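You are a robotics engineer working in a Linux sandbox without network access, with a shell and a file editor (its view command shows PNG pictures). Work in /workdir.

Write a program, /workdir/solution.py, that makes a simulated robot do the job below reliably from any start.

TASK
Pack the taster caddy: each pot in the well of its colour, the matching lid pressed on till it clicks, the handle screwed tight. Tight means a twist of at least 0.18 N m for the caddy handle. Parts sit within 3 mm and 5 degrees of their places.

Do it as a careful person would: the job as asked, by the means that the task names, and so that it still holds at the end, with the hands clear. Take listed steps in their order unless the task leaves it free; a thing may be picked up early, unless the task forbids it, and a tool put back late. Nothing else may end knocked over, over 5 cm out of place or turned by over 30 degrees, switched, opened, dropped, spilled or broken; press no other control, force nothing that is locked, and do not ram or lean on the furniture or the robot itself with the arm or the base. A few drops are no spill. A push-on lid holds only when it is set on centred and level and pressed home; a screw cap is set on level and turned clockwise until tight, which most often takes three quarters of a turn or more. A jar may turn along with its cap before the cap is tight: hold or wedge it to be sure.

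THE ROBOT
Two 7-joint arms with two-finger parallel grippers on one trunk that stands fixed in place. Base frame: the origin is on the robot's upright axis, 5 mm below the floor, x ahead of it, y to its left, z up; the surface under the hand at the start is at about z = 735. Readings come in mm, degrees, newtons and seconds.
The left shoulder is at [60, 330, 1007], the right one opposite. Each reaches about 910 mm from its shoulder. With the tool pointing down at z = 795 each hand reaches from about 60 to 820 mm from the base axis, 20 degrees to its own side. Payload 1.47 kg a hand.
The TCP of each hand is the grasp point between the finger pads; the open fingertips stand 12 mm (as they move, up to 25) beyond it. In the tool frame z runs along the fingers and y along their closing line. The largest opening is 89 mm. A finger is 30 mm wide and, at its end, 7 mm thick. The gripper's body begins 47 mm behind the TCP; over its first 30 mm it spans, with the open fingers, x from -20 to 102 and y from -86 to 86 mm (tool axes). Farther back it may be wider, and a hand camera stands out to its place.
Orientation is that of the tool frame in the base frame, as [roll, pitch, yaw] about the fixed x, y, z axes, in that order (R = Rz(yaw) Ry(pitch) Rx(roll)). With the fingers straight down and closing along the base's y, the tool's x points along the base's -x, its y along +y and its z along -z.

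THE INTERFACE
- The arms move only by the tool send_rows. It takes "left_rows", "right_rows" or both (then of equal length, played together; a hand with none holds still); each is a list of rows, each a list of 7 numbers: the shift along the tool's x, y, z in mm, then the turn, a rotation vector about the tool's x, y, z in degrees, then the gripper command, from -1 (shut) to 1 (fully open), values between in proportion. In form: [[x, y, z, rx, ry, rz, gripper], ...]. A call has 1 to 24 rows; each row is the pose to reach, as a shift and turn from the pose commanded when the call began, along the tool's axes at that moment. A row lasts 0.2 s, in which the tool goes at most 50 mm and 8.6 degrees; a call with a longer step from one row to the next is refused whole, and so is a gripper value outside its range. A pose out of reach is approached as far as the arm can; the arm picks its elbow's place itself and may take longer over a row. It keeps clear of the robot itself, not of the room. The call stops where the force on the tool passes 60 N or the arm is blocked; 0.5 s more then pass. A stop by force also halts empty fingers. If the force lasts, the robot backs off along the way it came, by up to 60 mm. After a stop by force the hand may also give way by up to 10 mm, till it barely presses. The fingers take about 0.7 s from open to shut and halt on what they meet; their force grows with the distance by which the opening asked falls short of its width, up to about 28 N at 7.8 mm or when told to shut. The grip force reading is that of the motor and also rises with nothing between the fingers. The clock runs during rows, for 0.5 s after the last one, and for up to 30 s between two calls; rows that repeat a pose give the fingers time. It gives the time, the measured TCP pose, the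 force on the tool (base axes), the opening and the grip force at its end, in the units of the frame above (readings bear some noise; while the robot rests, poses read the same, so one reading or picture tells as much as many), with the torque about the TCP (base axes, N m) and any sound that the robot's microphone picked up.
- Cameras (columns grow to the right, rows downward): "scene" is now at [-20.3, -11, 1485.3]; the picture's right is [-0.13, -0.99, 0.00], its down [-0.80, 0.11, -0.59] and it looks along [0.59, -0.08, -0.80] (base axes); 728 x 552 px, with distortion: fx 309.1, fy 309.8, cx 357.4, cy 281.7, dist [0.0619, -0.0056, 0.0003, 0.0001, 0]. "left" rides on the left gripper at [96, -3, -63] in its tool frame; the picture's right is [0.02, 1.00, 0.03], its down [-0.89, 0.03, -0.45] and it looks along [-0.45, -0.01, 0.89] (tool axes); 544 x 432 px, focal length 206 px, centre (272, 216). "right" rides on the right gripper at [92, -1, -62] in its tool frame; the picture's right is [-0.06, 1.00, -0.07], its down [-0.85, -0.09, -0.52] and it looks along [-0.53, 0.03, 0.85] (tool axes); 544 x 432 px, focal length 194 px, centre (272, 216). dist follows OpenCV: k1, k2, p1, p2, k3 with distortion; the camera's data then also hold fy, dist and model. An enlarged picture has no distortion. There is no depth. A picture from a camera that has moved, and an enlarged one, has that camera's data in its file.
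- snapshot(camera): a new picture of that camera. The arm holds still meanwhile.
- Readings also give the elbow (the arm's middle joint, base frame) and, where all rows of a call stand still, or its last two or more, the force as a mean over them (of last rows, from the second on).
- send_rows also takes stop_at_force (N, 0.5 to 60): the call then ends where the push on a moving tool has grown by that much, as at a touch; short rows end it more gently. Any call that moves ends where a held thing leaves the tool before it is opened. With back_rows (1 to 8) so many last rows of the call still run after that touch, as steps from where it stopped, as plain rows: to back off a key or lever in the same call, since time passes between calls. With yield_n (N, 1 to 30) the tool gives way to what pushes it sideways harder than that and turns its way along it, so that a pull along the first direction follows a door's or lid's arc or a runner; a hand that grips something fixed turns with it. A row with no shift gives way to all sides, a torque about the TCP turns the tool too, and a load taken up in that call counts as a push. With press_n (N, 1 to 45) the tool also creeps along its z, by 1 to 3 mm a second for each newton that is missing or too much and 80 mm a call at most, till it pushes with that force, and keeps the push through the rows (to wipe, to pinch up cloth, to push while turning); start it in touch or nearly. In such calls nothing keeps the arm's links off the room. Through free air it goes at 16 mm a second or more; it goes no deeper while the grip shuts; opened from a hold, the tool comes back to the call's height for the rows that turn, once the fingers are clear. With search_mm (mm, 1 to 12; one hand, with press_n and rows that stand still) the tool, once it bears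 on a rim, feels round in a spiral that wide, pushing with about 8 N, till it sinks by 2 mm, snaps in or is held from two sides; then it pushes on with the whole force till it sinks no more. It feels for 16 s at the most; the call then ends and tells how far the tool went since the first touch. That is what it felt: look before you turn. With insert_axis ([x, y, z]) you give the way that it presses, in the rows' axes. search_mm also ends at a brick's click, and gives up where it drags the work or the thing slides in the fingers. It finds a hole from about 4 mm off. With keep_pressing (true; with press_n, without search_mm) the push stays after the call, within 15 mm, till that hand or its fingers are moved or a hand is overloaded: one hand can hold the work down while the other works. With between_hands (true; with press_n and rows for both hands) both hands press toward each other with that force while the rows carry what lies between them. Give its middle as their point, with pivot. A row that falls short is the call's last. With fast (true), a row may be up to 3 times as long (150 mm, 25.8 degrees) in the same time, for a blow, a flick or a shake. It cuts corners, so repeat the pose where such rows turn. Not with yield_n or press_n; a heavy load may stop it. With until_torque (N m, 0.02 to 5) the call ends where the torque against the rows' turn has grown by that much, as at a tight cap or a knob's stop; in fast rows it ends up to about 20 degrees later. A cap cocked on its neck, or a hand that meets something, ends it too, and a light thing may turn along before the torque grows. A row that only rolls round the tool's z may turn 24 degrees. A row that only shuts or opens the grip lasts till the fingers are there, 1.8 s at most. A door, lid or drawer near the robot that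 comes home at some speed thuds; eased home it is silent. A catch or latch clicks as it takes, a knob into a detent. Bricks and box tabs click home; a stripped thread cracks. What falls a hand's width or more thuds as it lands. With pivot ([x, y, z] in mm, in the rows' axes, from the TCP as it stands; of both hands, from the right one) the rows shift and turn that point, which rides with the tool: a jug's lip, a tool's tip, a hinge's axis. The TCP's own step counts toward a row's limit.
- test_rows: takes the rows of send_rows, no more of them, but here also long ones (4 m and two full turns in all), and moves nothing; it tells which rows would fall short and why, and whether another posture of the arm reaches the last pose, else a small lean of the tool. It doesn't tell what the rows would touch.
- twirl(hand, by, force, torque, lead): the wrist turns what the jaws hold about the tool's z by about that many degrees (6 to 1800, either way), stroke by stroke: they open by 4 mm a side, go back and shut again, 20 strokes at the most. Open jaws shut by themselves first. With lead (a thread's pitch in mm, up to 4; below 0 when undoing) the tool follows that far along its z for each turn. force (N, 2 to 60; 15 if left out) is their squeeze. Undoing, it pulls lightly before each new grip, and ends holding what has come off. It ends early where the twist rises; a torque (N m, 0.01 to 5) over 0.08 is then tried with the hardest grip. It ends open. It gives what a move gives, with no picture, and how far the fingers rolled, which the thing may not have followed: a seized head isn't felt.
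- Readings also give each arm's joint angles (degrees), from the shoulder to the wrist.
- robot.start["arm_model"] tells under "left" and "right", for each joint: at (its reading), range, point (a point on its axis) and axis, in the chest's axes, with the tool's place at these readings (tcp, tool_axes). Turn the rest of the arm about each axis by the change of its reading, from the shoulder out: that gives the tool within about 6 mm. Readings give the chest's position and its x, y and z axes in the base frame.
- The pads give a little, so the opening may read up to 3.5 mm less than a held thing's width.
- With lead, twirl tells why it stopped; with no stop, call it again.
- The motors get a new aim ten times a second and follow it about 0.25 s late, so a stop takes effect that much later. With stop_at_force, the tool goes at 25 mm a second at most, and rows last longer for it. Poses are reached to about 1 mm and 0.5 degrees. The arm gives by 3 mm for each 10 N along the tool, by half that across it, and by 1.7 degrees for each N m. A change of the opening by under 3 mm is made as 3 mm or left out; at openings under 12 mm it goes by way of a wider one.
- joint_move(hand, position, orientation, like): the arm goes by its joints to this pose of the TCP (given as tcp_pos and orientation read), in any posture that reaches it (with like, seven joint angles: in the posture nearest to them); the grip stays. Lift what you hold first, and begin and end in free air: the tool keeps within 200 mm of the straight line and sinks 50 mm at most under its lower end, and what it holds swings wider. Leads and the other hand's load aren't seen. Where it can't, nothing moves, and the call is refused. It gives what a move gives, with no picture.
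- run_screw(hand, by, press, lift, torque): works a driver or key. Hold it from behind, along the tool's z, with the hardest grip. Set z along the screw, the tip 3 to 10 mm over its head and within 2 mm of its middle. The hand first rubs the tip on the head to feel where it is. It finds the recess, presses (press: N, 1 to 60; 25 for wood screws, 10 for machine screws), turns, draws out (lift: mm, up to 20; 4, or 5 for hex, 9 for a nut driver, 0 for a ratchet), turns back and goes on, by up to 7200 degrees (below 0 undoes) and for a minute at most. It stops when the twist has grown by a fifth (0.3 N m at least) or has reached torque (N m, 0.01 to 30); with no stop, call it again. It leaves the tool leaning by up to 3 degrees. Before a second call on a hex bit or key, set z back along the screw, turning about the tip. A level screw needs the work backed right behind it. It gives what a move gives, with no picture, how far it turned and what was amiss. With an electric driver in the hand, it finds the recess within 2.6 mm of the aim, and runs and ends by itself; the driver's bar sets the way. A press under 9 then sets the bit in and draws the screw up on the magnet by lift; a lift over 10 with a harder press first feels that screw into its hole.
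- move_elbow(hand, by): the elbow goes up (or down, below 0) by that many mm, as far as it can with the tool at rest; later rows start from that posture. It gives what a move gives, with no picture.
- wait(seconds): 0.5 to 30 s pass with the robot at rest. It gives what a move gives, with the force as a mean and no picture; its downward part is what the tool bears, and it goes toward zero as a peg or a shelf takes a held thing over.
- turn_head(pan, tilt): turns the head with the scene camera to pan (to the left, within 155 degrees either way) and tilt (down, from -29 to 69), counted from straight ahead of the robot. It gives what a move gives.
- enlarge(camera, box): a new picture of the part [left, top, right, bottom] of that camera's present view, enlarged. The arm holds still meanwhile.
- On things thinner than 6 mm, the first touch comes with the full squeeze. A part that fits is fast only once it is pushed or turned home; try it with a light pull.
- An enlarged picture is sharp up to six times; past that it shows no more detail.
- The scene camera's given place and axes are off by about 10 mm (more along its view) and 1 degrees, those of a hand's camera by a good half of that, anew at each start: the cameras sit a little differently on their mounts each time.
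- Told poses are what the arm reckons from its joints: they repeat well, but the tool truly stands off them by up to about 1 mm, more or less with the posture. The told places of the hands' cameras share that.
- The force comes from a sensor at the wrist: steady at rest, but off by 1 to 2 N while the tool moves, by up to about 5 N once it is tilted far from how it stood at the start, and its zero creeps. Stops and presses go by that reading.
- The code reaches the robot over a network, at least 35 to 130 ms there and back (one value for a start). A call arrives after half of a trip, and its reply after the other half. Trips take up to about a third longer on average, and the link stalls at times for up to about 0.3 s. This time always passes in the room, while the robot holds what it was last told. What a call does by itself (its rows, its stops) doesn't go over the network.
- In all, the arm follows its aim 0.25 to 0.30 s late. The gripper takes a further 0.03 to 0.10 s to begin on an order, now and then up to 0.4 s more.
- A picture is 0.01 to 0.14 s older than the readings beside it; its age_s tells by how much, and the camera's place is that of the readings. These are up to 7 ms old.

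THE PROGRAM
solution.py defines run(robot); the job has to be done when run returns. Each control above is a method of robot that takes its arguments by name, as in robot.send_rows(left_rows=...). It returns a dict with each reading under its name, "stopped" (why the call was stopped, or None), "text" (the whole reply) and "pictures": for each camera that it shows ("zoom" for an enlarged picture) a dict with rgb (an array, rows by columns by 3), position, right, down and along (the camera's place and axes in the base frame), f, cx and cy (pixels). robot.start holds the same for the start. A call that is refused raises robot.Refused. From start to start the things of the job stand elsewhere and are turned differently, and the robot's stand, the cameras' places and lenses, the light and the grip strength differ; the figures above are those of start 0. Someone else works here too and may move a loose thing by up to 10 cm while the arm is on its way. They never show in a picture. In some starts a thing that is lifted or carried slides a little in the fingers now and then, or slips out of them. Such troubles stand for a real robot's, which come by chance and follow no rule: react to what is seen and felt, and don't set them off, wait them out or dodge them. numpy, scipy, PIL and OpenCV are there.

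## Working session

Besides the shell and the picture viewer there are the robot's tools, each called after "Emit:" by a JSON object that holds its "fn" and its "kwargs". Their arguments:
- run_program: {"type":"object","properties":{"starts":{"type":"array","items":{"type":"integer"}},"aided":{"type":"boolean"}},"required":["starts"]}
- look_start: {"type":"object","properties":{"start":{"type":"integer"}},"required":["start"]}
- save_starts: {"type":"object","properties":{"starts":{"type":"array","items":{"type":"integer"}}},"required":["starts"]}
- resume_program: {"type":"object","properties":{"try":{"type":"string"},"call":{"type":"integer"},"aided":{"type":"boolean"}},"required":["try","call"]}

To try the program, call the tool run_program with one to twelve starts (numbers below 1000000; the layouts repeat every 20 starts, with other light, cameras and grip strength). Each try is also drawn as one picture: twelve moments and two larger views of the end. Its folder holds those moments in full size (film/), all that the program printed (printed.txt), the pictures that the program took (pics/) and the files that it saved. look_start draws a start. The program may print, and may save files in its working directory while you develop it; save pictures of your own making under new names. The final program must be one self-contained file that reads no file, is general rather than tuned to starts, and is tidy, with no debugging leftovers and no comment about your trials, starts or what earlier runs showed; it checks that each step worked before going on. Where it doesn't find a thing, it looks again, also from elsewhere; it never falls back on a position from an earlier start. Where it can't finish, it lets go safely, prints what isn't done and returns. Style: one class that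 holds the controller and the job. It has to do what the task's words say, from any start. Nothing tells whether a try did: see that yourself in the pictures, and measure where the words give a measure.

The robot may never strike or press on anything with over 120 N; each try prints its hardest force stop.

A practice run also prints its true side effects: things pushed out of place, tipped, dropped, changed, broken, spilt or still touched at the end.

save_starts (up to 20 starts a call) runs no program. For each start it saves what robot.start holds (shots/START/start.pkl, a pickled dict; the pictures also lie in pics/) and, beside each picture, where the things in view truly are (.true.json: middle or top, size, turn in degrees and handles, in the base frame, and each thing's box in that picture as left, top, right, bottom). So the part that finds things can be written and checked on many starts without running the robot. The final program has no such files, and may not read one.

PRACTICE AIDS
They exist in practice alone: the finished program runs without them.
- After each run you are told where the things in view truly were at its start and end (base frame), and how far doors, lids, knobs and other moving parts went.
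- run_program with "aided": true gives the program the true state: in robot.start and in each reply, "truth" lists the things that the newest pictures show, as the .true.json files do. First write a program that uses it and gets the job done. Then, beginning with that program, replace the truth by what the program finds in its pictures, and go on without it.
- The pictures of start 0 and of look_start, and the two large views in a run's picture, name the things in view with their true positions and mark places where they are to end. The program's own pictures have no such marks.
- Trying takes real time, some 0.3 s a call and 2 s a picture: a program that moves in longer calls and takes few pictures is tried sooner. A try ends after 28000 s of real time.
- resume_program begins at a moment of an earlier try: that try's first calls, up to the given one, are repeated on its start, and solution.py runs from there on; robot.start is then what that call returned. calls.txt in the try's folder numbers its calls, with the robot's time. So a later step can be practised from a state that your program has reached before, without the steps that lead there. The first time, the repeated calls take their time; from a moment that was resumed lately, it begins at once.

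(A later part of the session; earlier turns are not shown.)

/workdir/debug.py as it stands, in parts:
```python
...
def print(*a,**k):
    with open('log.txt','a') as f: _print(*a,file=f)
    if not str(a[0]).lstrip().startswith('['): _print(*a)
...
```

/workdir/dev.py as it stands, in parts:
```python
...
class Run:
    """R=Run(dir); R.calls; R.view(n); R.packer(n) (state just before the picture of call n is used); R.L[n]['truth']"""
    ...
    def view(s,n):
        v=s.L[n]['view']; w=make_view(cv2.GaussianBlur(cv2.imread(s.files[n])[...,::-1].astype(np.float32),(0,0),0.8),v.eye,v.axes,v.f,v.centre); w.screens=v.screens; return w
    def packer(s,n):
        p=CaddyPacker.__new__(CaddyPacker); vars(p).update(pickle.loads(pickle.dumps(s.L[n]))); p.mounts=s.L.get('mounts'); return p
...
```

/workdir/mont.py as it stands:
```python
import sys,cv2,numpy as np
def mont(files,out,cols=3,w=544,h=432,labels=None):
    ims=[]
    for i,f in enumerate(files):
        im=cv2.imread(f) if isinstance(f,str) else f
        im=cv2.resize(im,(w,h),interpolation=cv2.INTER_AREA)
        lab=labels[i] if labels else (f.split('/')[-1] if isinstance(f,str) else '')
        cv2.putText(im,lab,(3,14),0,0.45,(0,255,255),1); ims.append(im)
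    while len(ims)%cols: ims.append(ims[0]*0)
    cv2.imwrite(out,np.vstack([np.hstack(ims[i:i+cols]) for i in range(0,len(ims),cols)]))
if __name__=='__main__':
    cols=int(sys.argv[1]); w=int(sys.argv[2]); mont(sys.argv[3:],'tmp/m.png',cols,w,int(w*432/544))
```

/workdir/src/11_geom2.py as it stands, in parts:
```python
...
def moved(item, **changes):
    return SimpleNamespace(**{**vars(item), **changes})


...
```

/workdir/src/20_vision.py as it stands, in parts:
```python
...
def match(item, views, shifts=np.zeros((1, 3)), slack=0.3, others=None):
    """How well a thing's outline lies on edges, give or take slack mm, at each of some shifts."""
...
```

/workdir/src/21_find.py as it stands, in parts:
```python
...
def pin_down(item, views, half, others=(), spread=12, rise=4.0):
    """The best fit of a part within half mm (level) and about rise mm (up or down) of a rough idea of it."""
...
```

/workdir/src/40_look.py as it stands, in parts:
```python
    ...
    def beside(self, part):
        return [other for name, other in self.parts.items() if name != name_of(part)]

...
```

```bash
cd /workdir && cat src/50_plan.py src/60_job.py; cat debug.py; cat res.py; cat dev.py; cat build.py
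```

```text
    # ------------------------------------------------------------------ picking and placing

    def stances(self, hand, part, grip, lift):
        """The ways to have a grip round a part, best first, each with its merit and its margin."""
        options = []
        for spun in spins(part, grip):
            pose = holding(spun, grip)
            joints, ease = posture(hand, *pose)
            if ease > 0:
                ease = min(ease, posture(hand, *raised(pose, lift))[1] + 3)
                options += [SimpleNamespace(part=spun, pose=pose, roll=joints[6], ease=ease)] * bool(ease > 0)
        if not options:
            return []
        balls = np.vstack([hand_balls(grip.opening), hand_balls(grip.width)])
        things, ground = (gap.reshape(-1, 3).min(1) for gap in self.gaps(
            [raised(option.pose, by) for option in options for by in (0, 15, 35)], balls, name_of(part)))
        for option, gap, height in zip(options, things, ground):
            option.margin = min(gap - 1, 3 * height)
            option.merit = min(gap, 8) + min(gap, 20) / 6 + min(option.ease, 25) / 8 + 8 * min(option.margin, 0)
        return sorted(options, key=lambda option: -option.merit)

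    def plan(self, part, goals, hands=SIDE):
        """The best hand, grip and stances for taking a part to one of some goals, or None."""
        plans, name = [], name_of(part)
        for hand, grip in product(hands, grips_for(part, not is_lying(goals[0]))):
            if plans and 29 - grip.cost < max(plan.merit for plan in plans):
                continue
            picks = self.stances(hand, part, grip, 80)
            places = [stance for goal in goals if picks for stance in self.stances(hand, goal, grip, 60)]
            roll = self.state[hand + "_joint angles"][6]
            for pick, place in product(picks, places):
                effort = abs(pick.roll - place.roll) / 90 + (1.5 if hand in self.parked else abs(pick.roll - roll) / 150)
                plans.append(SimpleNamespace(name=name, hand=hand, grip=grip, pick=pick, place=place, goals=goals,
                                             merit=pick.merit + place.merit - grip.cost - effort,
                                             margin=min(pick.margin, place.margin)))
        return max(plans, key=lambda plan: plan.merit, default=None)

    def measure(self, plan, views, half):
        """Measure a plan's part and its near neighbours in close views, and plan anew."""
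        part = self.recognise(plan.hand, self.parts[plan.name], views, half)
        if not part:
            raise RuntimeError(f"the {plan.name} isn't where it was seen")
        for other in self.beside(part):
            if name_of(other) not in self.packed and distance_to(other, hull(part)).min() < 30:
                self.recognise(plan.hand, other, views[:1], 9)
        plan = self.plan(part, plan.goals, [plan.hand])
        if not plan or plan.margin < -4:
            raise RuntimeError(f"the fingers can't get at the {name_of(part)}")
        return plan

    def hover(self, plan):
        """The pose from which the hand comes down round a part."""
        place, axes = plan.pick.pose
        top = max(self.level + SAFE_HEIGHT, hull(plan.pick.part)[:, 2].max() + 24)
        way = across(UP, axes[:, 1])
        return place + way * (top - lowest(plan.pick.pose, hand_balls(plan.grip.opening))) / way[2], axes

    def pick_up(self, plan):
        """Look at a part from two sides and grip it. Gives the plan as it was carried out."""
        hand, roll = plan.hand, plan.pick.roll
        views = [self.look_from(hand, plan.pick.part, 55, roll - 65 * np.sign(roll + 0.1), 200)]
        plan = self.measure(plan, views, 30)
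        self.bring(hand, self.hover(plan))
        self.set_opening(hand, plan.grip.opening)
        views.append(self.look(hand, [plan.pick.part], 20))
        plan = self.measure(plan, views, 9)
        grip, pose = plan.grip, plan.pick.pose
        self.opening[hand] = grip.opening
        self.move(hand, self.hover(plan), within=1.5)
        for _ in range(2):
            touched = self.feel(hand, pose, force=4.5, step=5)
            if touched or np.linalg.norm(self.pose(hand)[0] - pose[0]) < 0.8:
                break
        if np.linalg.norm(self.pose(hand)[0] - pose[0]) > 3:
            raise RuntimeError(f"the fingers met something on their way to the {plan.name}")
        part = in_frame(plan.pick.part, self.pose(hand))
        if abs(self.set_opening(hand, grip.shut) - grip.width) > 4:
            self.set_opening(hand, grip.opening)
            raise RuntimeError(f"the fingers didn't close on the {plan.name}")
        self.held = moved(part, place=part.place * [1, 0, 1], hand=hand, grip=grip)
        return plan

    def aim(self, goal):
        """The tool's pose, near its present turn, that has the part at a goal, as it is held now."""
        held, axes = self.held, self.pose(self.held.hand)[1]
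        stances = self.stances(held.hand, goal, moved(held.grip, axes=held.axes.T, anchor=held.place, height=0), 25)
        if not stances or stances[0].margin < -4:
            raise RuntimeError(f"the {name_of(held)} has slid too far in the fingers")
        return max(stances, key=lambda stance: stance.merit - np.linalg.norm(turn_vector(axes.T @ stance.pose[1])) / 8).pose

    def line_up(self, plan, above):
        """Bring the held part over its seat, by looking at it and at the caddy in the same picture."""
        hand = plan.hand
        self.carry(raised(plan.place.pose, above + 12))
        for _ in range(4):
            part = from_frame(self.held, self.pose(hand))
            view = self.look(hand, [part, self.caddy], 8)
            self.check_hold(view)
            others = list(self.parts.values())
            if not self.follow_caddy([view], others) and not self.follow_caddy([self.look(hand, [self.caddy], 130)], others):
                raise RuntimeError("the caddy isn't where it was")
            pose, here = raised(self.aim(self.seat(part)), above), self.pose(hand)
            off = pose[0] - here[0]
            if np.linalg.norm(off[:2]) > 8 or np.linalg.norm(turn_vector(here[1].T @ pose[1])) > 8:
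                self.carry(raised(pose, 12))
                continue
            self.move(hand, pose, step=10, within=0.6)
            if -off[2] < 20:
                return raised(pose, -above)
        raise RuntimeError(f"the {plan.name} doesn't stay over its seat")

    def release(self):
        """Take the load off the held part and open the fingers."""
        held, hand = self.held, self.held.hand
        self.parts[name_of(held)] = from_frame(held, self.pose(hand))
        self.unload(hand)
        self.held = None
        if is_lying(self.parts[name_of(held)]):
            self.set_opening(hand, held.grip.width + 4)
            self.note(self.robot.wait(seconds=2))
        self.set_opening(hand, held.grip.opening)

    def unload(self, hand):
        """Ease off a downward push, till the hand barely presses."""
        for _ in range(4):
            push = self.state[hand + "_wrist_force"][2] - self.tare[2]
            if push < 4:
                break
            self.send(hand, [raised(self.pose(hand), 0.3 * (push - 2))])

    def set_down(self, plan):
        """Put the held part down at its plan's goal."""
        self.carry(raised(plan.place.pose, 20))
        self.check_hold(self.look(plan.hand, [from_frame(self.held, self.pose(plan.hand))], 15))
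        self.tare = np.array(self.state[plan.hand + "_wrist_force"])
        pose = self.aim(plan.place.part)
        self.move(plan.hand, raised(pose, max(self.pose(plan.hand)[0][2] - pose[0][2], 15)))
        if self.feel(plan.hand, raised(pose, 8), force=4.5, step=5) or not self.feel(plan.hand, raised(pose, -12), step=1):
            raise RuntimeError(f"there is no room to put down the {plan.name}")
        self.release()
        self.rise(plan.hand)

    def free_places(self, part, lying):
        """A few ways for a part to stand or lie on a board, well away from its edges and from other things."""
        spots = (grid(260, 440, 20) + [*self.caddy.place[:2], self.level + 20]).reshape(-1, 3)
        room = np.minimum(self.room(spots, name_of(part)), inside_boards(self.boards, spots) + 10)
        reach = np.min([np.linalg.norm(spots - shoulder, axis=1) for shoulder in SHOULDER.values()], axis=0)
        merit = room.clip(None, 100) - np.abs(reach - 560) / 8 - np.linalg.norm(spots - part.place, axis=1) / 20
        chosen = []
        for k in np.argsort(-merit):
            if room[k] > (66 if lying else 40) and all(np.linalg.norm(spots[k] - spot) > 70 for spot in chosen):
                chosen.append(spots[k])
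        rest = resting(part, self.level + BOARD_THICKNESS, lying)
        return [moved(rest, place=np.r_[spot[:2], rest.place[2]], axes=turn(UP, yaw) @ rest.axes)
                for spot in chosen[:4] for yaw in (range(0, 360, 20) if lying else [0])]

    # ------------------------------------------------------------------ the job

    def lower_into(self, plan, depth):
        """Set the held part into its seat, where it has to sink by a depth past the first touch."""
        hand = plan.hand
        for attempt in range(3):
            pose = self.line_up(plan, depth + 6)
            self.tare = np.array(self.state[hand + "_wrist_force"])
            self.feel(hand, raised(pose, -5), step=1.2)
            if self.pose(hand)[0][2] > pose[0][2] + depth / 2 and attempt:
                self.send(hand, [self.pose(hand)] * 6, press_n=8, search_mm=4, insert_axis=(-pose[1][2]).tolist())
            if self.pose(hand)[0][2] < pose[0][2] + depth / 2:
                self.press(hand, 8)
                return
            self.move(hand, raised(self.pose(hand), 15), step=5, within=4)
        raise RuntimeError(f"the {plan.name} doesn't go into its seat")

    def pack_pot(self, plan):
        plan = self.pick_up(plan)
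        self.lower_into(plan, WELL_DEPTH * self.caddy.scale)
        self.release()
        self.rise(plan.hand)

    def touch_top(self, hand, part):
        """Set the fingertips on a part in its seat. Gives by how much it stands too high."""
        seated = self.seat(part)
        pose = self.poise(hand, seated.place + SHAPES[part.kind]["half"] * part.scale * UP, 16)
        if not self.feel(hand, raised(pose, -5), step=1.5):
            raise RuntimeError(f"the {name_of(part)} isn't felt in its seat")
        return self.pose(hand)[0][2] - pose[0][2]

    def pack_lid(self, plan):
        """Set a lid on its pot, and press it on with the fingertips, no harder than it needs."""
        plan = self.pick_up(plan)
        hand, pose = plan.hand, self.line_up(plan, 15)
        self.sounds, self.tare = [], np.array(self.state[hand + "_wrist_force"])
        if not self.feel(hand, raised(pose, -7), step=1.0):
            raise RuntimeError(f"the {plan.name} met no pot")
        self.press(hand, 7)
        self.release()
        self.fallen.add(plan.name)
        if self.touch_top(hand, plan.place.part) > 5:
            self.press(hand, 10)
        for force in range(13, 46, 8):
            self.press(hand, force)
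            if self.clicked():
                break
        else:
            self.send(hand, [raised(self.pose(hand), -0.5 * k) for k in range(1, 6)])
        self.unload(hand)
        self.rise(hand)
        if not self.clicked():
            raise RuntimeError(f"the {plan.name} didn't click")

    def clicked(self):
        return any("snap" in sound or "click" in sound for sound in self.sounds)

    def pack_handle(self, plan):
        plan = self.pick_up(plan)
        hand = plan.hand
        self.lower_into(plan, 9.5 * self.caddy.scale)
        self.unload(hand)
        self.held, self.parts["handle"] = None, self.seat(plan.place.part)
        self.fallen.add("handle")
        for _ in range(5):
            if self.note(self.robot.twirl(hand=hand, by=720, force=25, lead=1.5, torque=0.12))["stopped"]:
                break
        self.opening[hand] = self.state[hand + "_width"]
        twist = self.tighten(hand)
        self.unload(hand)
        self.set_opening(hand, plan.grip.opening)
        high = self.touch_top(hand, plan.place.part)
        self.rise(hand)
        if twist < TIGHT or high > 2.8:
            raise RuntimeError("the handle didn't come tight")

    def tighten(self, hand):
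        """Turn the handle on by degrees, pressing down so that the caddy stays. Gives the twist reached."""
        idle = self.note(self.robot.wait(seconds=0.5))[hand + "_ft_torque"][2]
        self.set_opening(hand, 0)
        self.press(hand, 12)
        twists = [0]
        while twists[-1] < FIRM and len(twists) < 32:
            place, axes = self.pose(hand)
            place += 0.12 * across(self.state[hand + "_wrist_force"] - self.tare, UP)
            self.send(hand, [(place, axes @ turn(UP, 0.6 * k)) for k in (1, 2, 2)], press_n=12)
            twists.append(self.state[hand + "_ft_torque"][2] - idle)
        return max(twists)

    def stand_up(self, part):
        """Stand a lying part on its foot, after laying it where the wrist can do that if need be."""
        plan = self.plan(part, self.free_places(part, lying=False))
        if not plan or plan.margin < 3 or plan.pick.ease < 8:
            self.lay_aside(part)
            part = self.parts[name_of(part)]
            plan = self.plan(part, self.free_places(part, lying=False))
        if not plan:
            raise RuntimeError(f"the {name_of(part)} can't be stood up")
        self.set_down(self.pick_up(plan))

    def lay_aside(self, part):
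        grip = grips_for(part, True)[0]
        goals = self.free_places(part, lying=True)
        eases = [max((min(stance.ease, 40) + min(stance.margin, 8) for hand in SIDE
                      for stance in self.stances(hand, goal, grip, 80)), default=-50) for goal in goals]
        plan = goals and self.plan(part, [goal for goal, ease in zip(goals, eases) if ease > max(eases) - 12])
        if not plan:
            raise RuntimeError(f"there is no place to lay the {name_of(part)}")
        self.set_down(self.pick_up(plan))

    def next_step(self):
        """Pack the easiest of the parts whose turn it is: first pots, then lids, then the handle."""
        due = [part for part in kit(self.caddy.scale) if name_of(part) not in self.packed]
        parts = [self.parts[name_of(part)] for part in due if part.kind == due[0].kind and name_of(part) in self.parts]
        if not parts:
            raise RuntimeError(f"the {name_of(due[0])} can't be found")
        if all(map(is_lying, parts)):
            return self.stand_up(parts[0])
        plans = [self.plan(part, [self.seat(part)]) for part in parts if not is_lying(part)]
        plan = max(filter(None, plans), key=lambda plan: plan.merit, default=None)
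        if not plan:
            raise RuntimeError(f"the {name_of(parts[0])} is out of reach")
        handle = self.parts.get("handle")
        if handle and plan.name != "handle" and distance_to(handle, hull(plan.pick.part)).min() < 8:
            return self.lay_aside(handle)
        {"pot": self.pack_pot, "lid": self.pack_lid, "handle": self.pack_handle}[due[0].kind](plan)
        self.parts[plan.name] = self.seat(plan.pick.part)
        self.packed.add(plan.name)

    def let_go(self):
        """Put down what a hand still holds."""
        if self.held:
            hand = self.held.hand
            self.feel(hand, raised(self.pose(hand), -100), step=4)
            self.fallen.add(name_of(self.held))
            self.release()

    def run(self):
        names = [name_of(part) for part in kit(1)]
        for _ in range(SETBACKS):
            try:
                self.let_go()
                self.survey(None if "scene" in self.camera_error else self.get_bearings())
                while len(self.packed) < len(names):
                    self.next_step()
                break
            except (RuntimeError, self.robot.Refused) as trouble:
                print(f"Looking again: {trouble}.")
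        self.let_go()
        self.park(SIDE)
        left = [name for name in names if name not in self.packed]
        print("Not done: " + ", ".join(left) + "." if left else "The caddy is packed.")


def run(robot):
    CaddyPacker(robot).run()


# ---- development hooks
import time, pickle, traceback
np.set_printoptions(suppress=True, precision=1, linewidth=220)
class Spy:
    def __init__(s, r): s.r=r; s.start=r.start; s.Refused=r.Refused; s.n=0; s.truth={}; s.log={}
    def __getattr__(s, k):
        def f(**a):
            try: o=getattr(s.r,k)(**a)
            except s.r.Refused as e: print('   REFUSED',k,e); raise
            finally: s.n+=1
            if k in('enlarge','snapshot'): s.truth.update({t['name']:t for t in o.get('truth',[])})
            ex=[l for l in o['text'].splitlines() if l.startswith('heard') or 'out of reach' in l]
            h=a.get('hand') or ('left' if 'left_rows' in a else 'right')
            if o.get('stopped') or ex or 'press_n' in a or k=='twirl': print(f"     [{s.n}] {k} {({x:v for x,v in a.items() if 'rows' not in x and x not in('insert_axis','position','orientation','like')})} p{o[h+'_tcp_pos']} F{o[h+'_wrist_force']} T{o[h+'_ft_torque']} w{o[h+'_width']} q7 {o[h+'_joint angles'][6]}",(o.get('stopped') or '')[:60],ex or '',o.get('fingers rolled',''))
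            return o
        return f
def tname(c): return {'pot':f'{c.colour} cracker pot','lid':f'{c.colour} pot lid','handle':'caddy handle','caddy':'taster caddy'}[c.kind]
def show(s,c):
    t=s.robot.truth.get(tname(c))
    return f"{name_of(c)} {c.place} tilt {angle(c.axes[:,2],UP):.1f} sc {c.score:.2f} r {getattr(c,'rating',0):.2f}"+(f" ERR {c.place-t['centre']-(6*c.scale*UP if c.kind=='caddy' else 0)} T{t['tilt']}" if t else '')
def slim(v): return moved(v,rgb=None,tone=None,fields={})
def hook(name,after):
    f=getattr(CaddyPacker,name)
    def g(s,*a,**k):
        s._before=s.held; o=f(s,*a,**k); m=after(s,o,*a)
        if m: print(f"[{s.robot.n}] t{s.state['t']:.0f} {name}:",m)
        return o
    setattr(CaddyPacker,name,g)
def keep(s,o,*a):
    s.robot.log.update(mounts={h:slim(v) for h,v in s.mounts.items()},scene=s.scene and slim(s.scene))
    s.robot.log[s.robot.n]=dict(view=slim(o),truth=dict(s.robot.truth),**{k:(v.copy() if hasattr(v,'copy') else v) for k,v in vars(s).items() if k not in('robot','mounts','scene','state','truth','_last','_before')},state={k:v for k,v in s.state.items() if k not in('pictures','truth')},view_screens=None)
def keep2(s,o,*a): s.robot.log[s.robot.n]['view']=slim(o)
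hook('enlarged',keep); hook('look',keep2)
hook('calibrate',lambda s,o,h:f"{h} {show(s,s.caddy)} s {s.caddy.scale:.3f}/{s.robot.truth.get('taster caddy',{'size':[0]})['size'][0]/170:.3f} {s.camera_error[h]}")
hook('touch_caddy',lambda s,o,h:f"{o:.1f} seen {s.caddy.place[2]:.1f}")
hook('touch_top',lambda s,o,h,p:f"{name_of(p)} {o:.1f}")
hook('tighten',lambda s,o,h:f"{o:.2f}")
hook('search',lambda s,o,v,c,sp:c+' '+' '.join(f"{n}:{p.rating:.2f}" for n,p in s.parts.items() if n not in s.packed))
hook('recognise',lambda s,o,h,p,v,hf:f"{len(v)} "+(show(s,o) if o else 'NONE '+name_of(p)))
hook('check_hold',lambda s,o,v:show(s,s.parts[name_of(s.held)])+f" d {s.held.place-s._before.place} {turn_vector(s.held.axes@s._before.axes.T)}")
hook('follow_caddy',lambda s,o,*a:f"{o} "+show(s,s.caddy)+f" yaw {bearing(s.caddy.axes[:,0]):.1f}")
hook('pick_up',lambda s,p,*a:f"{p.name} {p.hand} tilt {turn_vector(pointing_down(0).T@p.grip.axes)[1]:.0f} h {p.grip.height:.1f} open {p.grip.opening:.0f} merit {p.merit:.1f} margin {p.margin:.1f} ease {p.pick.ease:.0f},{p.place.ease:.0f} w {s.state[p.hand+'_width']}/{p.grip.width:.1f}")
_print=print
def print(*a,**k):
    with open('log.txt','a') as f: _print(*a,file=f)
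    if not str(a[0]).lstrip().startswith('['): _print(*a)
def run(robot):
    r=Spy(robot); t=time.process_time()
    try: CaddyPacker(r).run()
    except Exception: print(traceback.format_exc())
    pickle.dump(r.log,open('log.pkl','wb')); print('cpu',round(time.process_time()-t))
"""res.py RUN CALL [codefile]: solution.py that restores the packer's state (as of the last picture at or before CALL) and runs the code (default: s.run())."""
import sys,pickle,base64,zlib
from dev import *
run_,call=sys.argv[1],int(sys.argv[2]); L=pickle.load(open(run_+'/log.pkl','rb'))
k=max(n for n in L if isinstance(n,int) and n<=call); d=dict(L[k])
if 'mounts' in L: d['mounts'],d['scene']=L['mounts'],L['scene']
else:
    r=SimpleNamespace(start=pickle.load(open(f"shots/{run_.split('start')[1]}/start.pkl",'rb')))
    d['mounts']={h:moved(v,rgb=None,tone=None) for h,v in CaddyPacker(r).mounts.items()}; d['scene']=None
for x in('view','state','view_screens','_last','_before'): d.pop(x,None)
code=open(sys.argv[3]).read() if len(sys.argv)>3 else 's.run()\n'
open('solution.py','w').write(source()+open('debug.py').read()+f'''
import base64,zlib
def run(robot):
    r=Spy(robot); r.n={call}; s=CaddyPacker.__new__(CaddyPacker); vars(s).update(pickle.loads(zlib.decompress(base64.b64decode({base64.b64encode(zlib.compress(pickle.dumps(d)))!r}))))
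    s.robot=r; r.truth=s.truth; s.state=r.wait(seconds=0.5)
    def T(*names):
        t={{x['name']:x for x in r.snapshot(camera=names[0])['truth']}}
        print('   truth',*[(n,t[n]['centre'],t[n]['yaw'],t[n]['tilt'],t[n]['foot_top_z']) for n in t if any(k in n for k in names[1:])])
    try:
'''+''.join('        '+l+'\n' for l in code.splitlines())+'''    except Exception: print(traceback.format_exc())
    pickle.dump(r.log,open('log.pkl','wb'))
''')
print('state from call',k)
import pickle,glob,re,numpy as np,cv2,time,sys
from mont import mont
np.set_printoptions(suppress=True,precision=2,linewidth=200)
def source():
    fs=sorted(glob.glob('src/[0-9]*.py')); s=''
    for f in fs:
        if f>='src/3' and 'class ' not in s: s+='\n\nclass CaddyPacker:\n'
        s+=open(f).read()
    return s
exec(compile(source(),'built','exec'))
def load(d):
    L=pickle.load(open(d+'/log.pkl','rb'))
    fs=sorted(f for f in glob.glob(d+'/pics/*.png') if '/000_' not in f)
    assert len(fs)==len(L),(len(fs),len(L))
    for v,f in zip(L,fs): v['rgb']=cv2.imread(f)[...,::-1]; v['file']=f
    return L
def bare():
    s=CaddyPacker.__new__(CaddyPacker); s.scale=1.0; s.camera_error={c:np.zeros(6) for c in ('scene','left','right')}; return s
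def tr(v,n):
    for t in v['truth']:
        if t['name']==n: return t
def draw(view,items,others=()):
    im=np.ascontiguousarray(view.rgb[...,::-1]*1.3).clip(0,255).astype(np.uint8)
    for it in items:
        for u in project(view,outline(it,view,3,others)[0]): cv2.circle(im,(int(round(u[0])),int(round(u[1]))),1,(255,255,0),-1)
    return im
RUNS=sorted(glob.glob('runs/009_*')+glob.glob('runs/010_*'),key=lambda d:int(d.split('start')[1]))
class Run:
    """R=Run(dir); R.calls; R.view(n); R.packer(n) (state just before the picture of call n is used); R.L[n]['truth']"""
    def __init__(s,d):
        d=d if '/' in d else sorted(glob.glob(f'runs/{d}'))[-1]
        s.d=d; s.L=pickle.load(open(d+'/log.pkl','rb')); s.calls=sorted(n for n in s.L if isinstance(n,int))
        s.files=dict(zip(s.calls[::-1],sorted(glob.glob(d+'/pics/*zoom.png'),key=lambda f:-int(f.split('/')[-1].split('_')[0]))))
    def view(s,n):
        v=s.L[n]['view']; w=make_view(cv2.GaussianBlur(cv2.imread(s.files[n])[...,::-1].astype(np.float32),(0,0),0.8),v.eye,v.axes,v.f,v.centre); w.screens=v.screens; return w
    def packer(s,n):
        p=CaddyPacker.__new__(CaddyPacker); vars(p).update(pickle.loads(pickle.dumps(s.L[n]))); p.mounts=s.L.get('mounts'); return p
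def tname(c): return {'pot':f'{c.colour} cracker pot','lid':f'{c.colour} pot lid','handle':'caddy handle','caddy':'taster caddy'}[c.kind]
import sys
from dev import source
open('solution.py','w').write(source()+(open('debug.py').read() if 'dbg' in sys.argv else ''))
```

```bash
cd /workdir && ls runs | tr '\n' ' '; echo; cat lg.sh; ./lg.sh 019_start1 140 262 170 | head -70
```

```text
002_start0 003_start0 004_start0 006_start0 007_start0 008_start0 009_start19 009_start7 010_start0 010_start1 010_start12 010_start15 010_start17 010_start2 010_start3 010_start4 010_start5 010_start6 010_start8 010_start9 011_start6 012_start2 013_start11 014_start11 015_start10 015_start11 016_start11 017_start0 017_start1 017_start2 017_start3 017_start4 017_start5 018_start1 019_start1 019_start14 019_start16 019_start19 019_start6 019_start7 020_start1 021_start1 
#!/bin/bash
# lg.sh RUN FROM TO : log lines between calls
awk -v a=${2:-0} -v b=${3:-99999} '{ if (match($0,/^ *\[[0-9]+\]/)) {n=substr($0,RSTART,RLENGTH); gsub(/[^0-9]/,"",n); n+=0} if (n>=a && n<=b) print }' runs/$1/log.txt | sed -E "s/stopped in row ([0-9]+) \((left|right) hand\): the force on the tool.*/TOUCH \1/; s/send_rows //; s/'//g; s/  +/ /g; s/stop_at_force/saf/; s/hand out of reach, approached as far as the arm can/OOR/" | cut -c1-${4:-190}
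[145] t239 recognise: 1 green pot [664.4 252.6 776.5] tilt 0.0 sc 0.75 r 1.30 ERR [-0.6 -0.4 0.5] T0
[145] t239 recognise: 1 cream lid [730.5 273.3 755.2] tilt 0.0 sc 0.80 r 1.00 ERR [-0.5 -0.7 1.2] T0
[148] t244 recognise: 2 green pot [664.4 252.5 776.7] tilt 0.0 sc 0.74 r 1.26 ERR [-0.6 -0.5 0.7] T0
[148] t244 recognise: 1 cream lid [730.5 273.2 755.4] tilt 0.0 sc 0.80 r 1.00 ERR [-0.5 -0.8 1.4] T0
[152] t250 pick_up: green pot left tilt 0 h 11.2 open 67 merit 24.9 margin 10.3 ease 36,6 w 50.0/51.0
 [154] {} p[675.0, 141.1, 874.9] F[-0.3, 0.1, -0.1] T[0.01, -0.04, -0.02] w47.9 q7 -123.2 stopped in row 7 (left hand): the held thing left the tool; 
Looking again: the green pot slipped out of the fingers.
[158] t257 follow_caddy: True caddy [628.7 44.5 765.9] tilt 0.0 sc 0.82 r 0.00 ERR [-0.3 -0.5 -0.2] T0 yaw 11.6
[158] t257 search: scene red lid:1.09 orange lid:1.06 green lid:1.01 handle:0.99 green pot:0.70 cream lid:0.67
[161] t282 search: left red lid:1.09 orange lid:1.06 green lid:1.01 handle:0.99 green pot:0.70 cream lid:1.01
[165] t295 search: right red lid:1.09 orange lid:1.06 green lid:1.01 handle:0.99 green pot:0.70 cream lid:1.01
[169] t306 search: left red lid:1.09 orange lid:1.06 green lid:1.01 handle:0.99 green pot:0.71 cream lid:1.01
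[173] t316 search: right red lid:1.09 orange lid:1.06 green lid:1.01 handle:0.99 green pot:0.71 cream lid:1.01
[177] t328 search: left red lid:1.09 orange lid:1.06 green lid:1.01 handle:0.99 green pot:1.18 cream lid:1.01
[180] t339 recognise: 1 green pot [683.6 -13.2 818.1] tilt 13.4 sc 0.57 r 0.99 ERR [ -68.4 -310.2 45.1] T165
[184] t344 recognise: 2 NONE green pot
Looking again: the green pot isnt where it was seen.
[188] t348 follow_caddy: True caddy [628.7 44.5 765.9] tilt 0.0 sc 0.82 r 0.00 ERR [-0.3 -0.5 -0.2] T0 yaw 11.6
[188] t348 search: scene red lid:1.09 orange lid:1.06 green lid:1.01 handle:0.99 green pot:0.72 cream lid:0.65
[191] t373 search: left red lid:1.09 orange lid:1.06 green lid:1.01 handle:0.99 green pot:0.72 cream lid:1.01
[195] t386 search: right red lid:1.09 orange lid:1.06 green lid:1.01 handle:0.99 green pot:0.72 cream lid:1.01
[199] t397 search: left red lid:1.09 orange lid:1.06 green lid:1.01 handle:0.99 green pot:0.73 cream lid:1.01
[202] t405 recognise: 1 green pot [750.7 296.9 769.1] tilt 14.7 sc 0.48 r 0.84 ERR [-1.3 -0.1 -3.9] T165
[202] t405 recognise: 1 cream lid [784. 347.9 747. ] tilt 0.0 sc 0.79 r 0.99 ERR [-0. -1.1 2. ] T0
[205] t410 recognise: 2 green pot [750.9 296.3 770.1] tilt 15.2 sc 0.46 r 0.76 ERR [-1.1 -0.7 -2.9] T165
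[205] t410 recognise: 1 cream lid [784. 348.1 746.7] tilt 0.0 sc 0.79 r 0.99 ERR [-0. -0.9 1.7] T0
[209] t417 pick_up: green pot left tilt -14 h 11.2 open 67 merit 21.7 margin 7.6 ease 8,32 w 50.0/51.0
[214] t425 check_hold: green pot [686.3 6.9 852.7] tilt 0.7 sc 0.38 r 0.76 ERR [-0.7 -0.1 -3.3] T179 d [ 0.4 0.1 -0.1] [ 0. -0. -0.]
[214] t425 follow_caddy: True caddy [629. 44.8 765.9] tilt 0.0 sc 0.81 r 0.00 ERR [ 0. -0.2 -0.2] T0 yaw 11.7
[217] t428 check_hold: green pot [684.4 6.6 804.6] tilt 4.1 sc 0.50 r 0.76 ERR [-2.6 -0.4 1.6] T179 d [ 1.3 0. -4.7] [ 0.2 -4.5 -0. ]
[217] t428 follow_caddy: True caddy [629.5 44.8 765.9] tilt 0.0 sc 0.82 r 0.00 ERR [ 0.5 -0.2 -0.2] T0 yaw 11.7
 [219] {saf: 3.0} p[689.2, 6.8, 799.0] F[-0.9, 0.5, -0.3] T[-0.1, -0.1, -0.03] w50.0 q7 -133.1 TOUCH 19
 [220] {press_n: 8} p[689.0, 6.7, 798.8] F[-5.1, 1.6, 7.1] T[0.01, -0.1, 0.01] w50.0 q7 -132.9 
[227] t449 recognise: 1 green lid [684.7 430.5 752.1] tilt 13.2 sc 0.81 r 1.02 ERR [-0.3 -0.5 0.1] T13
[231] t453 recognise: 2 green lid [684.7 430.7 751.6] tilt 13.2 sc 0.80 r 0.99 ERR [-0.3 -0.3 -0.4] T13
[234] t461 pick_up: green lid left tilt 10 h -3.4 open 74 merit 18.8 margin 2.2 ease 46,31 w 57.5/57.6
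[239] t470 check_hold: green lid [687.4 7. 830.7] tilt 0.2 sc 0.64 r 0.99 ERR [-0.6 0. -0.3] T1 d [-0.6 0.1 -0.2] [-0. -0. -0.]
[239] t470 follow_caddy: True caddy [629.7 44.7 765.9] tilt 0.0 sc 0.73 r 0.00 ERR [-0.3 -0.3 -0.2] T0 yaw 12.2
 [244] {saf: 3.0} p[689.2, 4.3, 822.1] F[-0.7, 0.6, 0.6] T[-0.06, -0.11, 0.02] w57.5 q7 -47.2 TOUCH 20
 [245] {press_n: 7} p[690.0, 4.0, 821.9] F[-1.5, 1.2, 6.9] T[0.11, -0.06, 0.03] w57.5 q7 -47.0 
 [254] {saf: 3.0} p[691.2, -3.2, 836.8] F[-0.4, 0.5, 0.7] T[-0.04, -0.03, -0.01] w13.6 q7 -53.3 TOUCH 14
[254] t492 touch_top: green lid -0.1
 [255] {press_n: 13} p[691.4, -3.3, 836.3] F[-1.9, 1.4, 13.3] T[0.09, 0.13, 0.0] w13.9 q7 -53.3 
 [256] {press_n: 21} p[692.1, -3.5, 836.4] F[-3.9, 2.1, 21.1] T[0.18, 0.25, 0.0] w13.9 q7 -53.4 
 [257] {press_n: 29} p[692.4, -3.5, 836.2] F[-6.7, 4.0, 28.9] T[0.23, 0.35, 0.0] w14.3 q7 -53.4 
 [258] {press_n: 37} p[692.3, -3.7, 836.1] F[-8.4, 5.2, 37.6] T[0.43, 0.53, 0.01] w15.0 q7 -53.3 
 [259] {press_n: 45} p[692.6, -3.0, 836.9] F[-3.2, 2.1, 4.9] T[0.0, 0.13, -0.01] w10.5 q7 -53.2 stopped in row 6 (left hand): the arm was blocked; the comma 
Looking again: the green lid didnt click.
```

```bash
cd /workdir && cat > tmp/a.py <<'E'
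from dev import *
R=Run('019_start1'); print(R.calls)
print(R.files[145],R.files[202],R.files[205],R.files[217])
import os
os.system(f"python3 mont.py 3 520 {R.files[145]} {R.files[148]} {R.files[156]} {R.files[202]} {R.files[205]} {R.files[217]}")
E
PYTHONPATH=. python3 tmp/a.py
```

```text
Traceback (most recent call last):
  File "/workdir/tmp/a.py", line 1, in <module>
    from dev import *
  File "/workdir/dev.py", line 1, in <module>
    import pickle,glob,re,numpy as np,cv2,time,sys
ModuleNotFoundError: No module named 'cv2'
```

View /workdir/tmp/m.png

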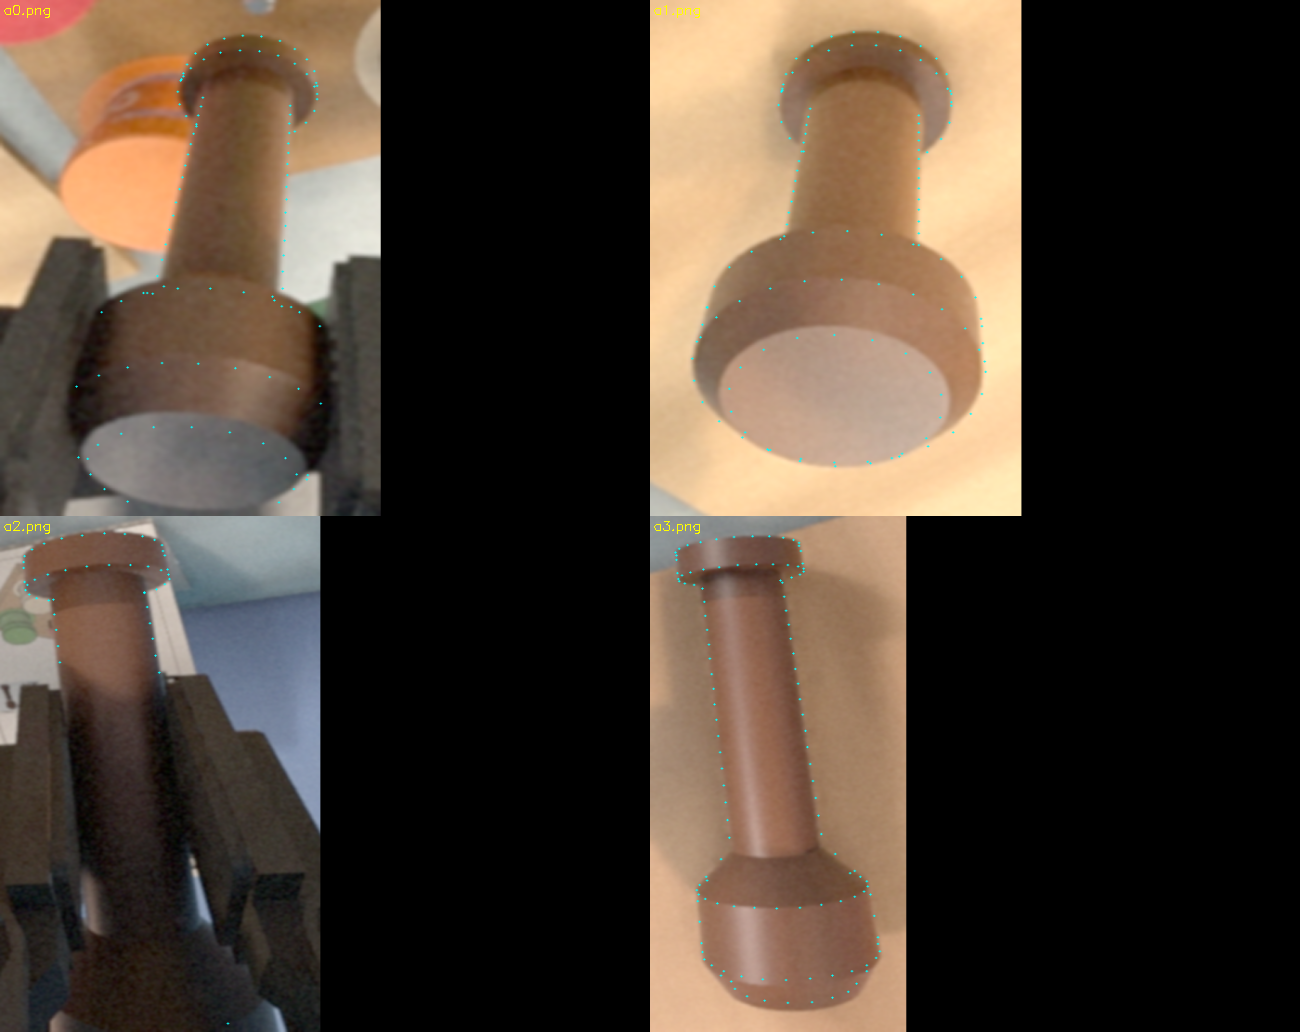

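```bash
cd /workdir && python3 - < tmp/a.py
```

```text
[5, 6, 7, 10, 13, 16, 19, 22, 32, 35, 38, 41, 44, 46, 47, 48, 51, 54, 58, 66, 67, 68, 71, 74, 78, 86, 99, 103, 112, 123, 126, 134, 145, 148, 156, 157, 158, 161, 165, 169, 173, 177, 180, 184, 186, 187, 188, 191, 195, 199, 202, 205, 214, 217, 227, 231, 239, 266, 267, 268, 271, 275, 279, 283, 287, 291, 295, 299, 302, 306, 315, 338, 344, 353, 359, 382, 386, 395]
runs/019_start1/pics/170_zoom.png runs/019_start1/pics/235_zoom.png runs/019_start1/pics/238_zoom.png runs/019_start1/pics/251_zoom.png
```

View /workdir/tmp/m.png

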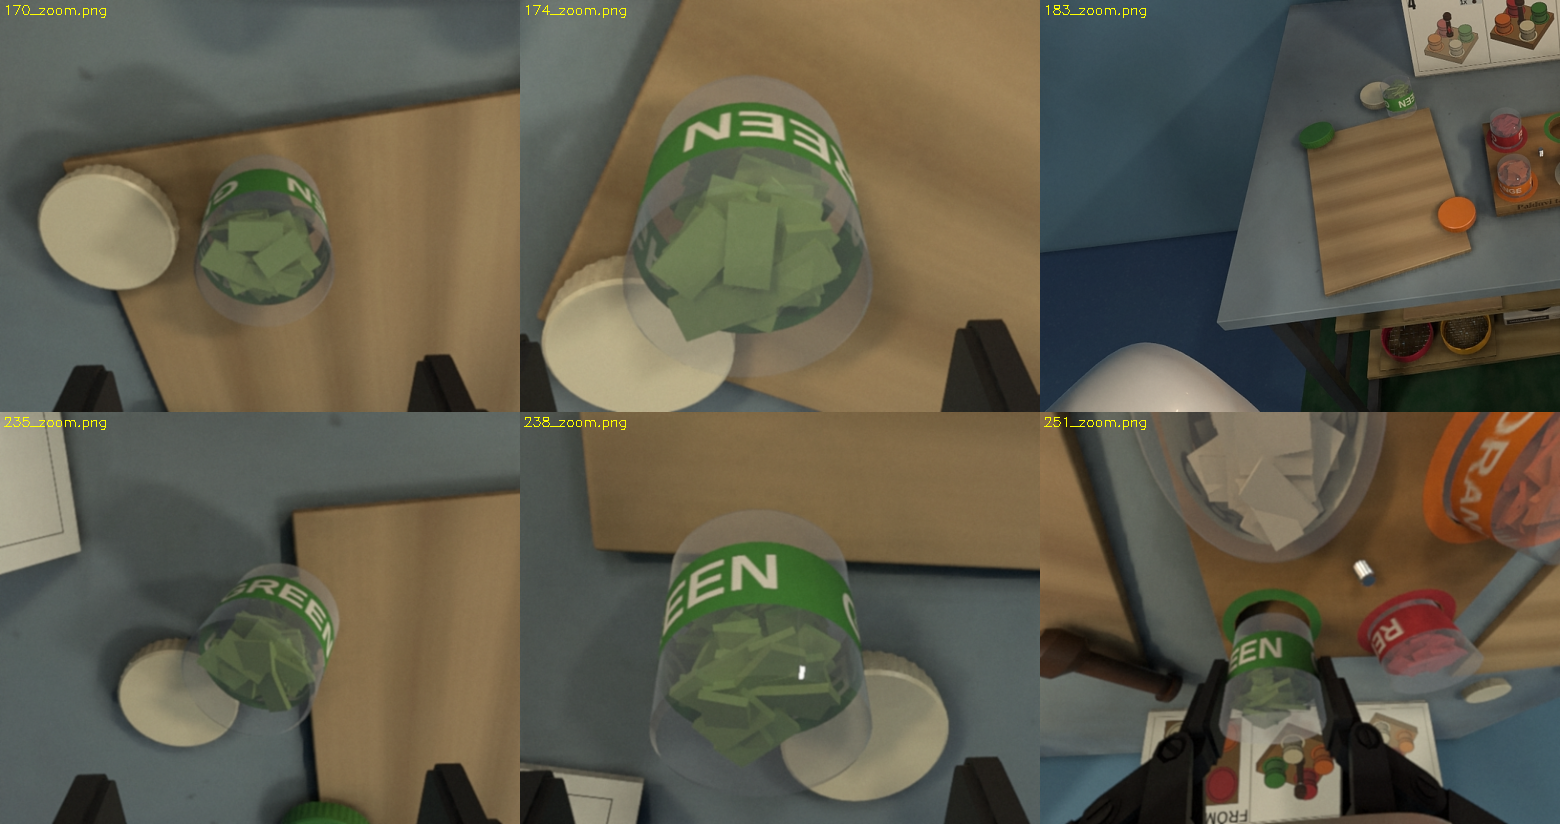

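```bash
cd /workdir && cat > t_flip.py <<'E'
from dev import *
FLIP=np.diag([1.,-1,-1])
for d in ['019_start1','019_start6','019_start7','019_start14','019_start16','019_start19','017_start0','017_start4']:
    R=Run(d)
    for l in open(R.d+'/log.txt'):
        m=re.match(r'\[(\d+)\] t\d+ recognise: 2 (\w+ pot)',l)
        if not m: continue
        n=int(m[1]); k=R.calls.index(n); views=[R.view(R.calls[k-1]),R.view(n)]
        p=R.packer(n); part=p.parts[m[2]]; others=p.beside(part)
        out=[]
        for vs in (views[:1],views):
            a=pin_down(part,vs,9,others); b=pin_down(moved(part,axes=part.axes@FLIP),vs,9,others)
            out.append(f"{a.score:.2f} {b.score:.2f} dz {b.place[2]-a.place[2]:.1f}")
        print(d,n,m[2],' | '.join(out),l.split()[-1])
E
python3 t_flip.py
```

```text
019_start1 58 red pot 0.74 0.64 dz 0.8 | 0.75 0.62 dz -0.0 T0
019_start1 78 red pot 0.70 0.63 dz 0.2 | 0.69 0.62 dz 0.1 T0
019_start1 103 orange pot 0.66 0.58 dz -1.1 | 0.63 0.54 dz -0.6 T0
019_start1 126 cream pot 0.57 0.49 dz 0.4 | 0.57 0.50 dz -0.1 T0
019_start1 148 green pot 0.75 0.67 dz 0.0 | 0.74 0.62 dz 0.8 T0
019_start1 205 green pot 0.48 0.59 dz 4.5 | 0.46 0.59 dz 3.7 T165
019_start6 55 green pot 0.69 0.61 dz -0.4 | 0.66 0.58 dz 0.6 T0
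019_start6 80 red pot 0.59 0.56 dz 2.0 | 0.56 0.50 dz -0.1 T0
019_start6 105 orange pot 0.62 0.52 dz 0.2 | 0.59 0.48 dz -0.2 T0
019_start6 126 cream pot 0.57 0.54 dz -0.0 | 0.56 0.50 dz 0.3 T0
019_start7 55 green pot 0.68 0.58 dz -0.0 | 0.69 0.56 dz 0.1 T0
019_start7 77 cream pot 0.55 0.49 dz 0.2 | 0.52 0.45 dz -0.1 T0
019_start7 103 red pot 0.64 0.55 dz -0.1 | 0.61 0.48 dz 0.3 T0
019_start7 130 orange pot 0.62 0.60 dz -2.3 | 0.64 0.60 dz 0.8 T0
019_start14 55 green pot 0.64 0.52 dz 0.4 | 0.60 0.46 dz 0.4 T0
019_start14 72 green pot 0.62 0.53 dz 0.3 | 0.61 0.48 dz 0.6 T0
019_start14 102 red pot 0.72 0.64 dz -0.3 | 0.71 0.61 dz 0.1 T0
019_start14 132 cream pot 0.57 0.54 dz -0.6 | 0.52 0.43 dz 0.7 T0
019_start14 161 orange pot 0.67 0.60 dz 0.4 | 0.64 0.58 dz 0.7 T0
019_start16 69 red pot 0.69 0.59 dz 0.5 | 0.67 0.58 dz 0.0 T0
019_start16 92 cream pot 0.61 0.54 dz 0.6 | 0.59 0.51 dz 0.7 T0
019_start16 118 orange pot 0.60 0.52 dz -0.5 | 0.62 0.50 dz -0.1 T0
019_start16 147 green pot 0.58 0.56 dz -3.1 | 0.60 0.55 dz 0.9 T0
019_start19 55 red pot 0.62 0.53 dz -0.7 | 0.62 0.46 dz 0.8 T10
019_start19 92 cream pot 0.59 0.55 dz 0.8 | 0.59 0.54 dz 0.8 T10
019_start19 119 green pot 0.58 0.50 dz 0.0 | 0.57 0.48 dz 0.9 T0
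019_start19 149 orange pot 0.69 0.61 dz 0.2 | 0.66 0.59 dz 0.7 T11
017_start0 55 red pot 0.70 0.60 dz 0.7 | 0.69 0.59 dz 0.1 T0
017_start0 76 orange pot 0.65 0.56 dz -0.3 | 0.66 0.54 dz 0.1 T0
017_start0 96 green pot 0.63 0.57 dz -0.0 | 0.61 0.49 dz 0.8 T0
017_start0 118 cream pot 0.58 0.49 dz 0.7 | 0.54 0.46 dz 0.1 T0
017_start4 55 orange pot 0.71 0.63 dz -0.2 | 0.71 0.62 dz -0.1 T0
017_start4 80 green pot 0.68 0.64 dz -0.1 | 0.67 0.61 dz 0.0 T0
017_start4 112 red pot 0.68 0.64 dz 0.5 | 0.65 0.60 dz 0.8 T0
017_start4 140 cream pot 0.59 0.56 dz -1.2 | 0.59 0.51 dz 0.9 T0
```

```bash
cd /workdir; for d in runs/01[579]_*; do grep -B3 -A6 "slipped" $d/log.txt | grep -E "pick_up|slipped|left the tool|recognise: 1|search: scene" | sed -E "s/send_rows //; s/'//g; s/  +/ /g" | cut -c1-150 | sed "s|^|${d#runs/} |"; done | head -60
```

```text
017_start4 [343] t556 pick_up: handle right tilt -40 h -11.7 open 46 merit 28.3 margin 10.9 ease 32,28 w 17.9/18.5
017_start4  [344] {} p[591.7, 104.8, 872.1] F[-0.2, 0.4, -0.1] T[-0.04, -0.05, -0.03] w0.0 q7 108.8 stopped in row 11 (right hand): the held thing left the tool 
017_start4 Looking again: the handle slipped out of the fingers.
017_start4 [348] t564 search: scene handle:0.88
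017_start4 [351] t584 recognise: 1 handle [667.6 80. 748.3] tilt 84.7 sc 0.55 r 1.01 ERR [-1.4 0. -3.7] T89
017_start4 [359] t598 pick_up: handle right tilt -40 h -11.7 open 46 merit 28.4 margin 10.2 ease 30,28 w 17.9/18.5
019_start1 [61] t98 pick_up: red pot left tilt 0 h 11.2 open 67 merit 27.0 margin 10.3 ease 23,42 w 50.7/51.0
019_start1  [63] {} p[601.1, 194.6, 834.4] F[-0.3, 0.0, 0.2] T[-0.01, -0.04, -0.02] w49.0 q7 -50.0 stopped in row 6 (left hand): the held thing left the tool; 
019_start1 Looking again: the red pot slipped out of the fingers.
019_start1 [68] t104 search: scene red pot:1.18 orange pot:1.14 red lid:1.09 orange lid:1.06 green pot:1.06 cream pot:1.06 green lid:1.02 handle:1.00
019_start1 [74] t135 recognise: 1 red pot [558.9 256.4 776.7] tilt 0.0 sc 0.70 r 1.20 ERR [-0.1 -0.6 0.7] T0
019_start1 [81] t144 pick_up: red pot left tilt 0 h 11.2 open 67 merit 27.3 margin 10.3 ease 25,42 w 50.7/51.0
019_start1 [148] t244 recognise: 1 cream lid [730.5 273.2 755.4] tilt 0.0 sc 0.80 r 1.00 ERR [-0.5 -0.8 1.4] T0
019_start1 [152] t250 pick_up: green pot left tilt 0 h 11.2 open 67 merit 24.9 margin 10.3 ease 36,6 w 50.0/51.0
019_start1  [154] {} p[675.0, 141.1, 874.9] F[-0.3, 0.1, -0.1] T[0.01, -0.04, -0.02] w47.9 q7 -123.2 stopped in row 7 (left hand): the held thing left the tool; 
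019_start1 Looking again: the green pot slipped out of the fingers.
019_start1 [158] t257 search: scene red lid:1.09 orange lid:1.06 green lid:1.01 handle:0.99 green pot:0.70 cream lid:0.67
019_start14 [59] t97 pick_up: green pot left tilt 0 h 11.9 open 70 merit 27.5 margin 11.8 ease 40,28 w 54.0/54.1
019_start14  [60] {} p[709.4, 279.8, 819.9] F[-0.6, 0.3, -0.1] T[-0.06, -0.09, 0.0] w51.3 q7 -78.9 stopped in row 4 (left hand): the held thing left the tool; 
019_start14 Looking again: the green pot slipped out of the fingers.
019_start14 [65] t102 search: scene red pot:1.12 handle:1.11 orange pot:1.11 orange lid:1.10 green pot:1.09 green lid:1.09 red lid:1.09 cream pot:1.07 cream lid:0
019_start14 [68] t131 recognise: 1 green pot [709.7 279.7 759. ] tilt 0.0 sc 0.62 r 1.06 ERR [-0.3 -0.3 0. ] T0
019_start14 [76] t142 pick_up: green pot left tilt 0 h 11.9 open 70 merit 27.5 margin 11.8 ease 40,28 w 54.0/54.1
019_start14 [366] t570 pick_up: handle right tilt 90 h 4.3 open 37 merit 27.2 margin 21.2 ease 20,24 w 20.5/20.6
019_start14  [368] {} p[591.4, -261.1, 782.5] F[-0.2, 0.1, 0.1] T[-0.01, -0.02, 0.01] w0.0 q7 -66.2 stopped in row 9 (right hand): the held thing left the tool; 
019_start14 Looking again: the handle slipped out of the fingers.
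019_start14 [373] t578 search: scene handle:0.87
019_start14 [376] t600 recognise: 1 handle [ 581.2 -253.1 744.1] tilt 86.4 sc 0.55 r 0.95 ERR [-0.8 1.9 -2.9] T89
019_start14 [383] t613 pick_up: handle right tilt -40 h -13.0 open 49 merit 26.7 margin 15.2 ease 18,28 w 20.1/20.6
019_start7 [208] t330 pick_up: orange lid right tilt 0 h -5.1 open 76 merit 21.5 margin 2.4 ease 41,30 w 60.0/60.1
019_start7  [210] {} p[594.4, 13.5, 833.2] F[0.9, -0.2, -0.4] T[0.01, 0.13, 0.0] w0.0 q7 -45.9 stopped in row 4 (right hand): the held thing left the tool; 
019_start7 Looking again: the orange lid slipped out of the fingers.
019_start7 [214] t337 search: scene orange lid:1.05 red lid:1.04 cream lid:0.96 handle:0.94
019_start7 [217] t357 recognise: 1 orange lid [599.8 55.4 737.3] tilt 0.0 sc 0.78 r 0.98 ERR [-0.2 0.4 0.3] T0
019_start7 [224] t369 pick_up: orange lid right tilt 0 h -5.1 open 76 merit 21.5 margin 2.0 ease 40,30 w 60.3/60.1
```

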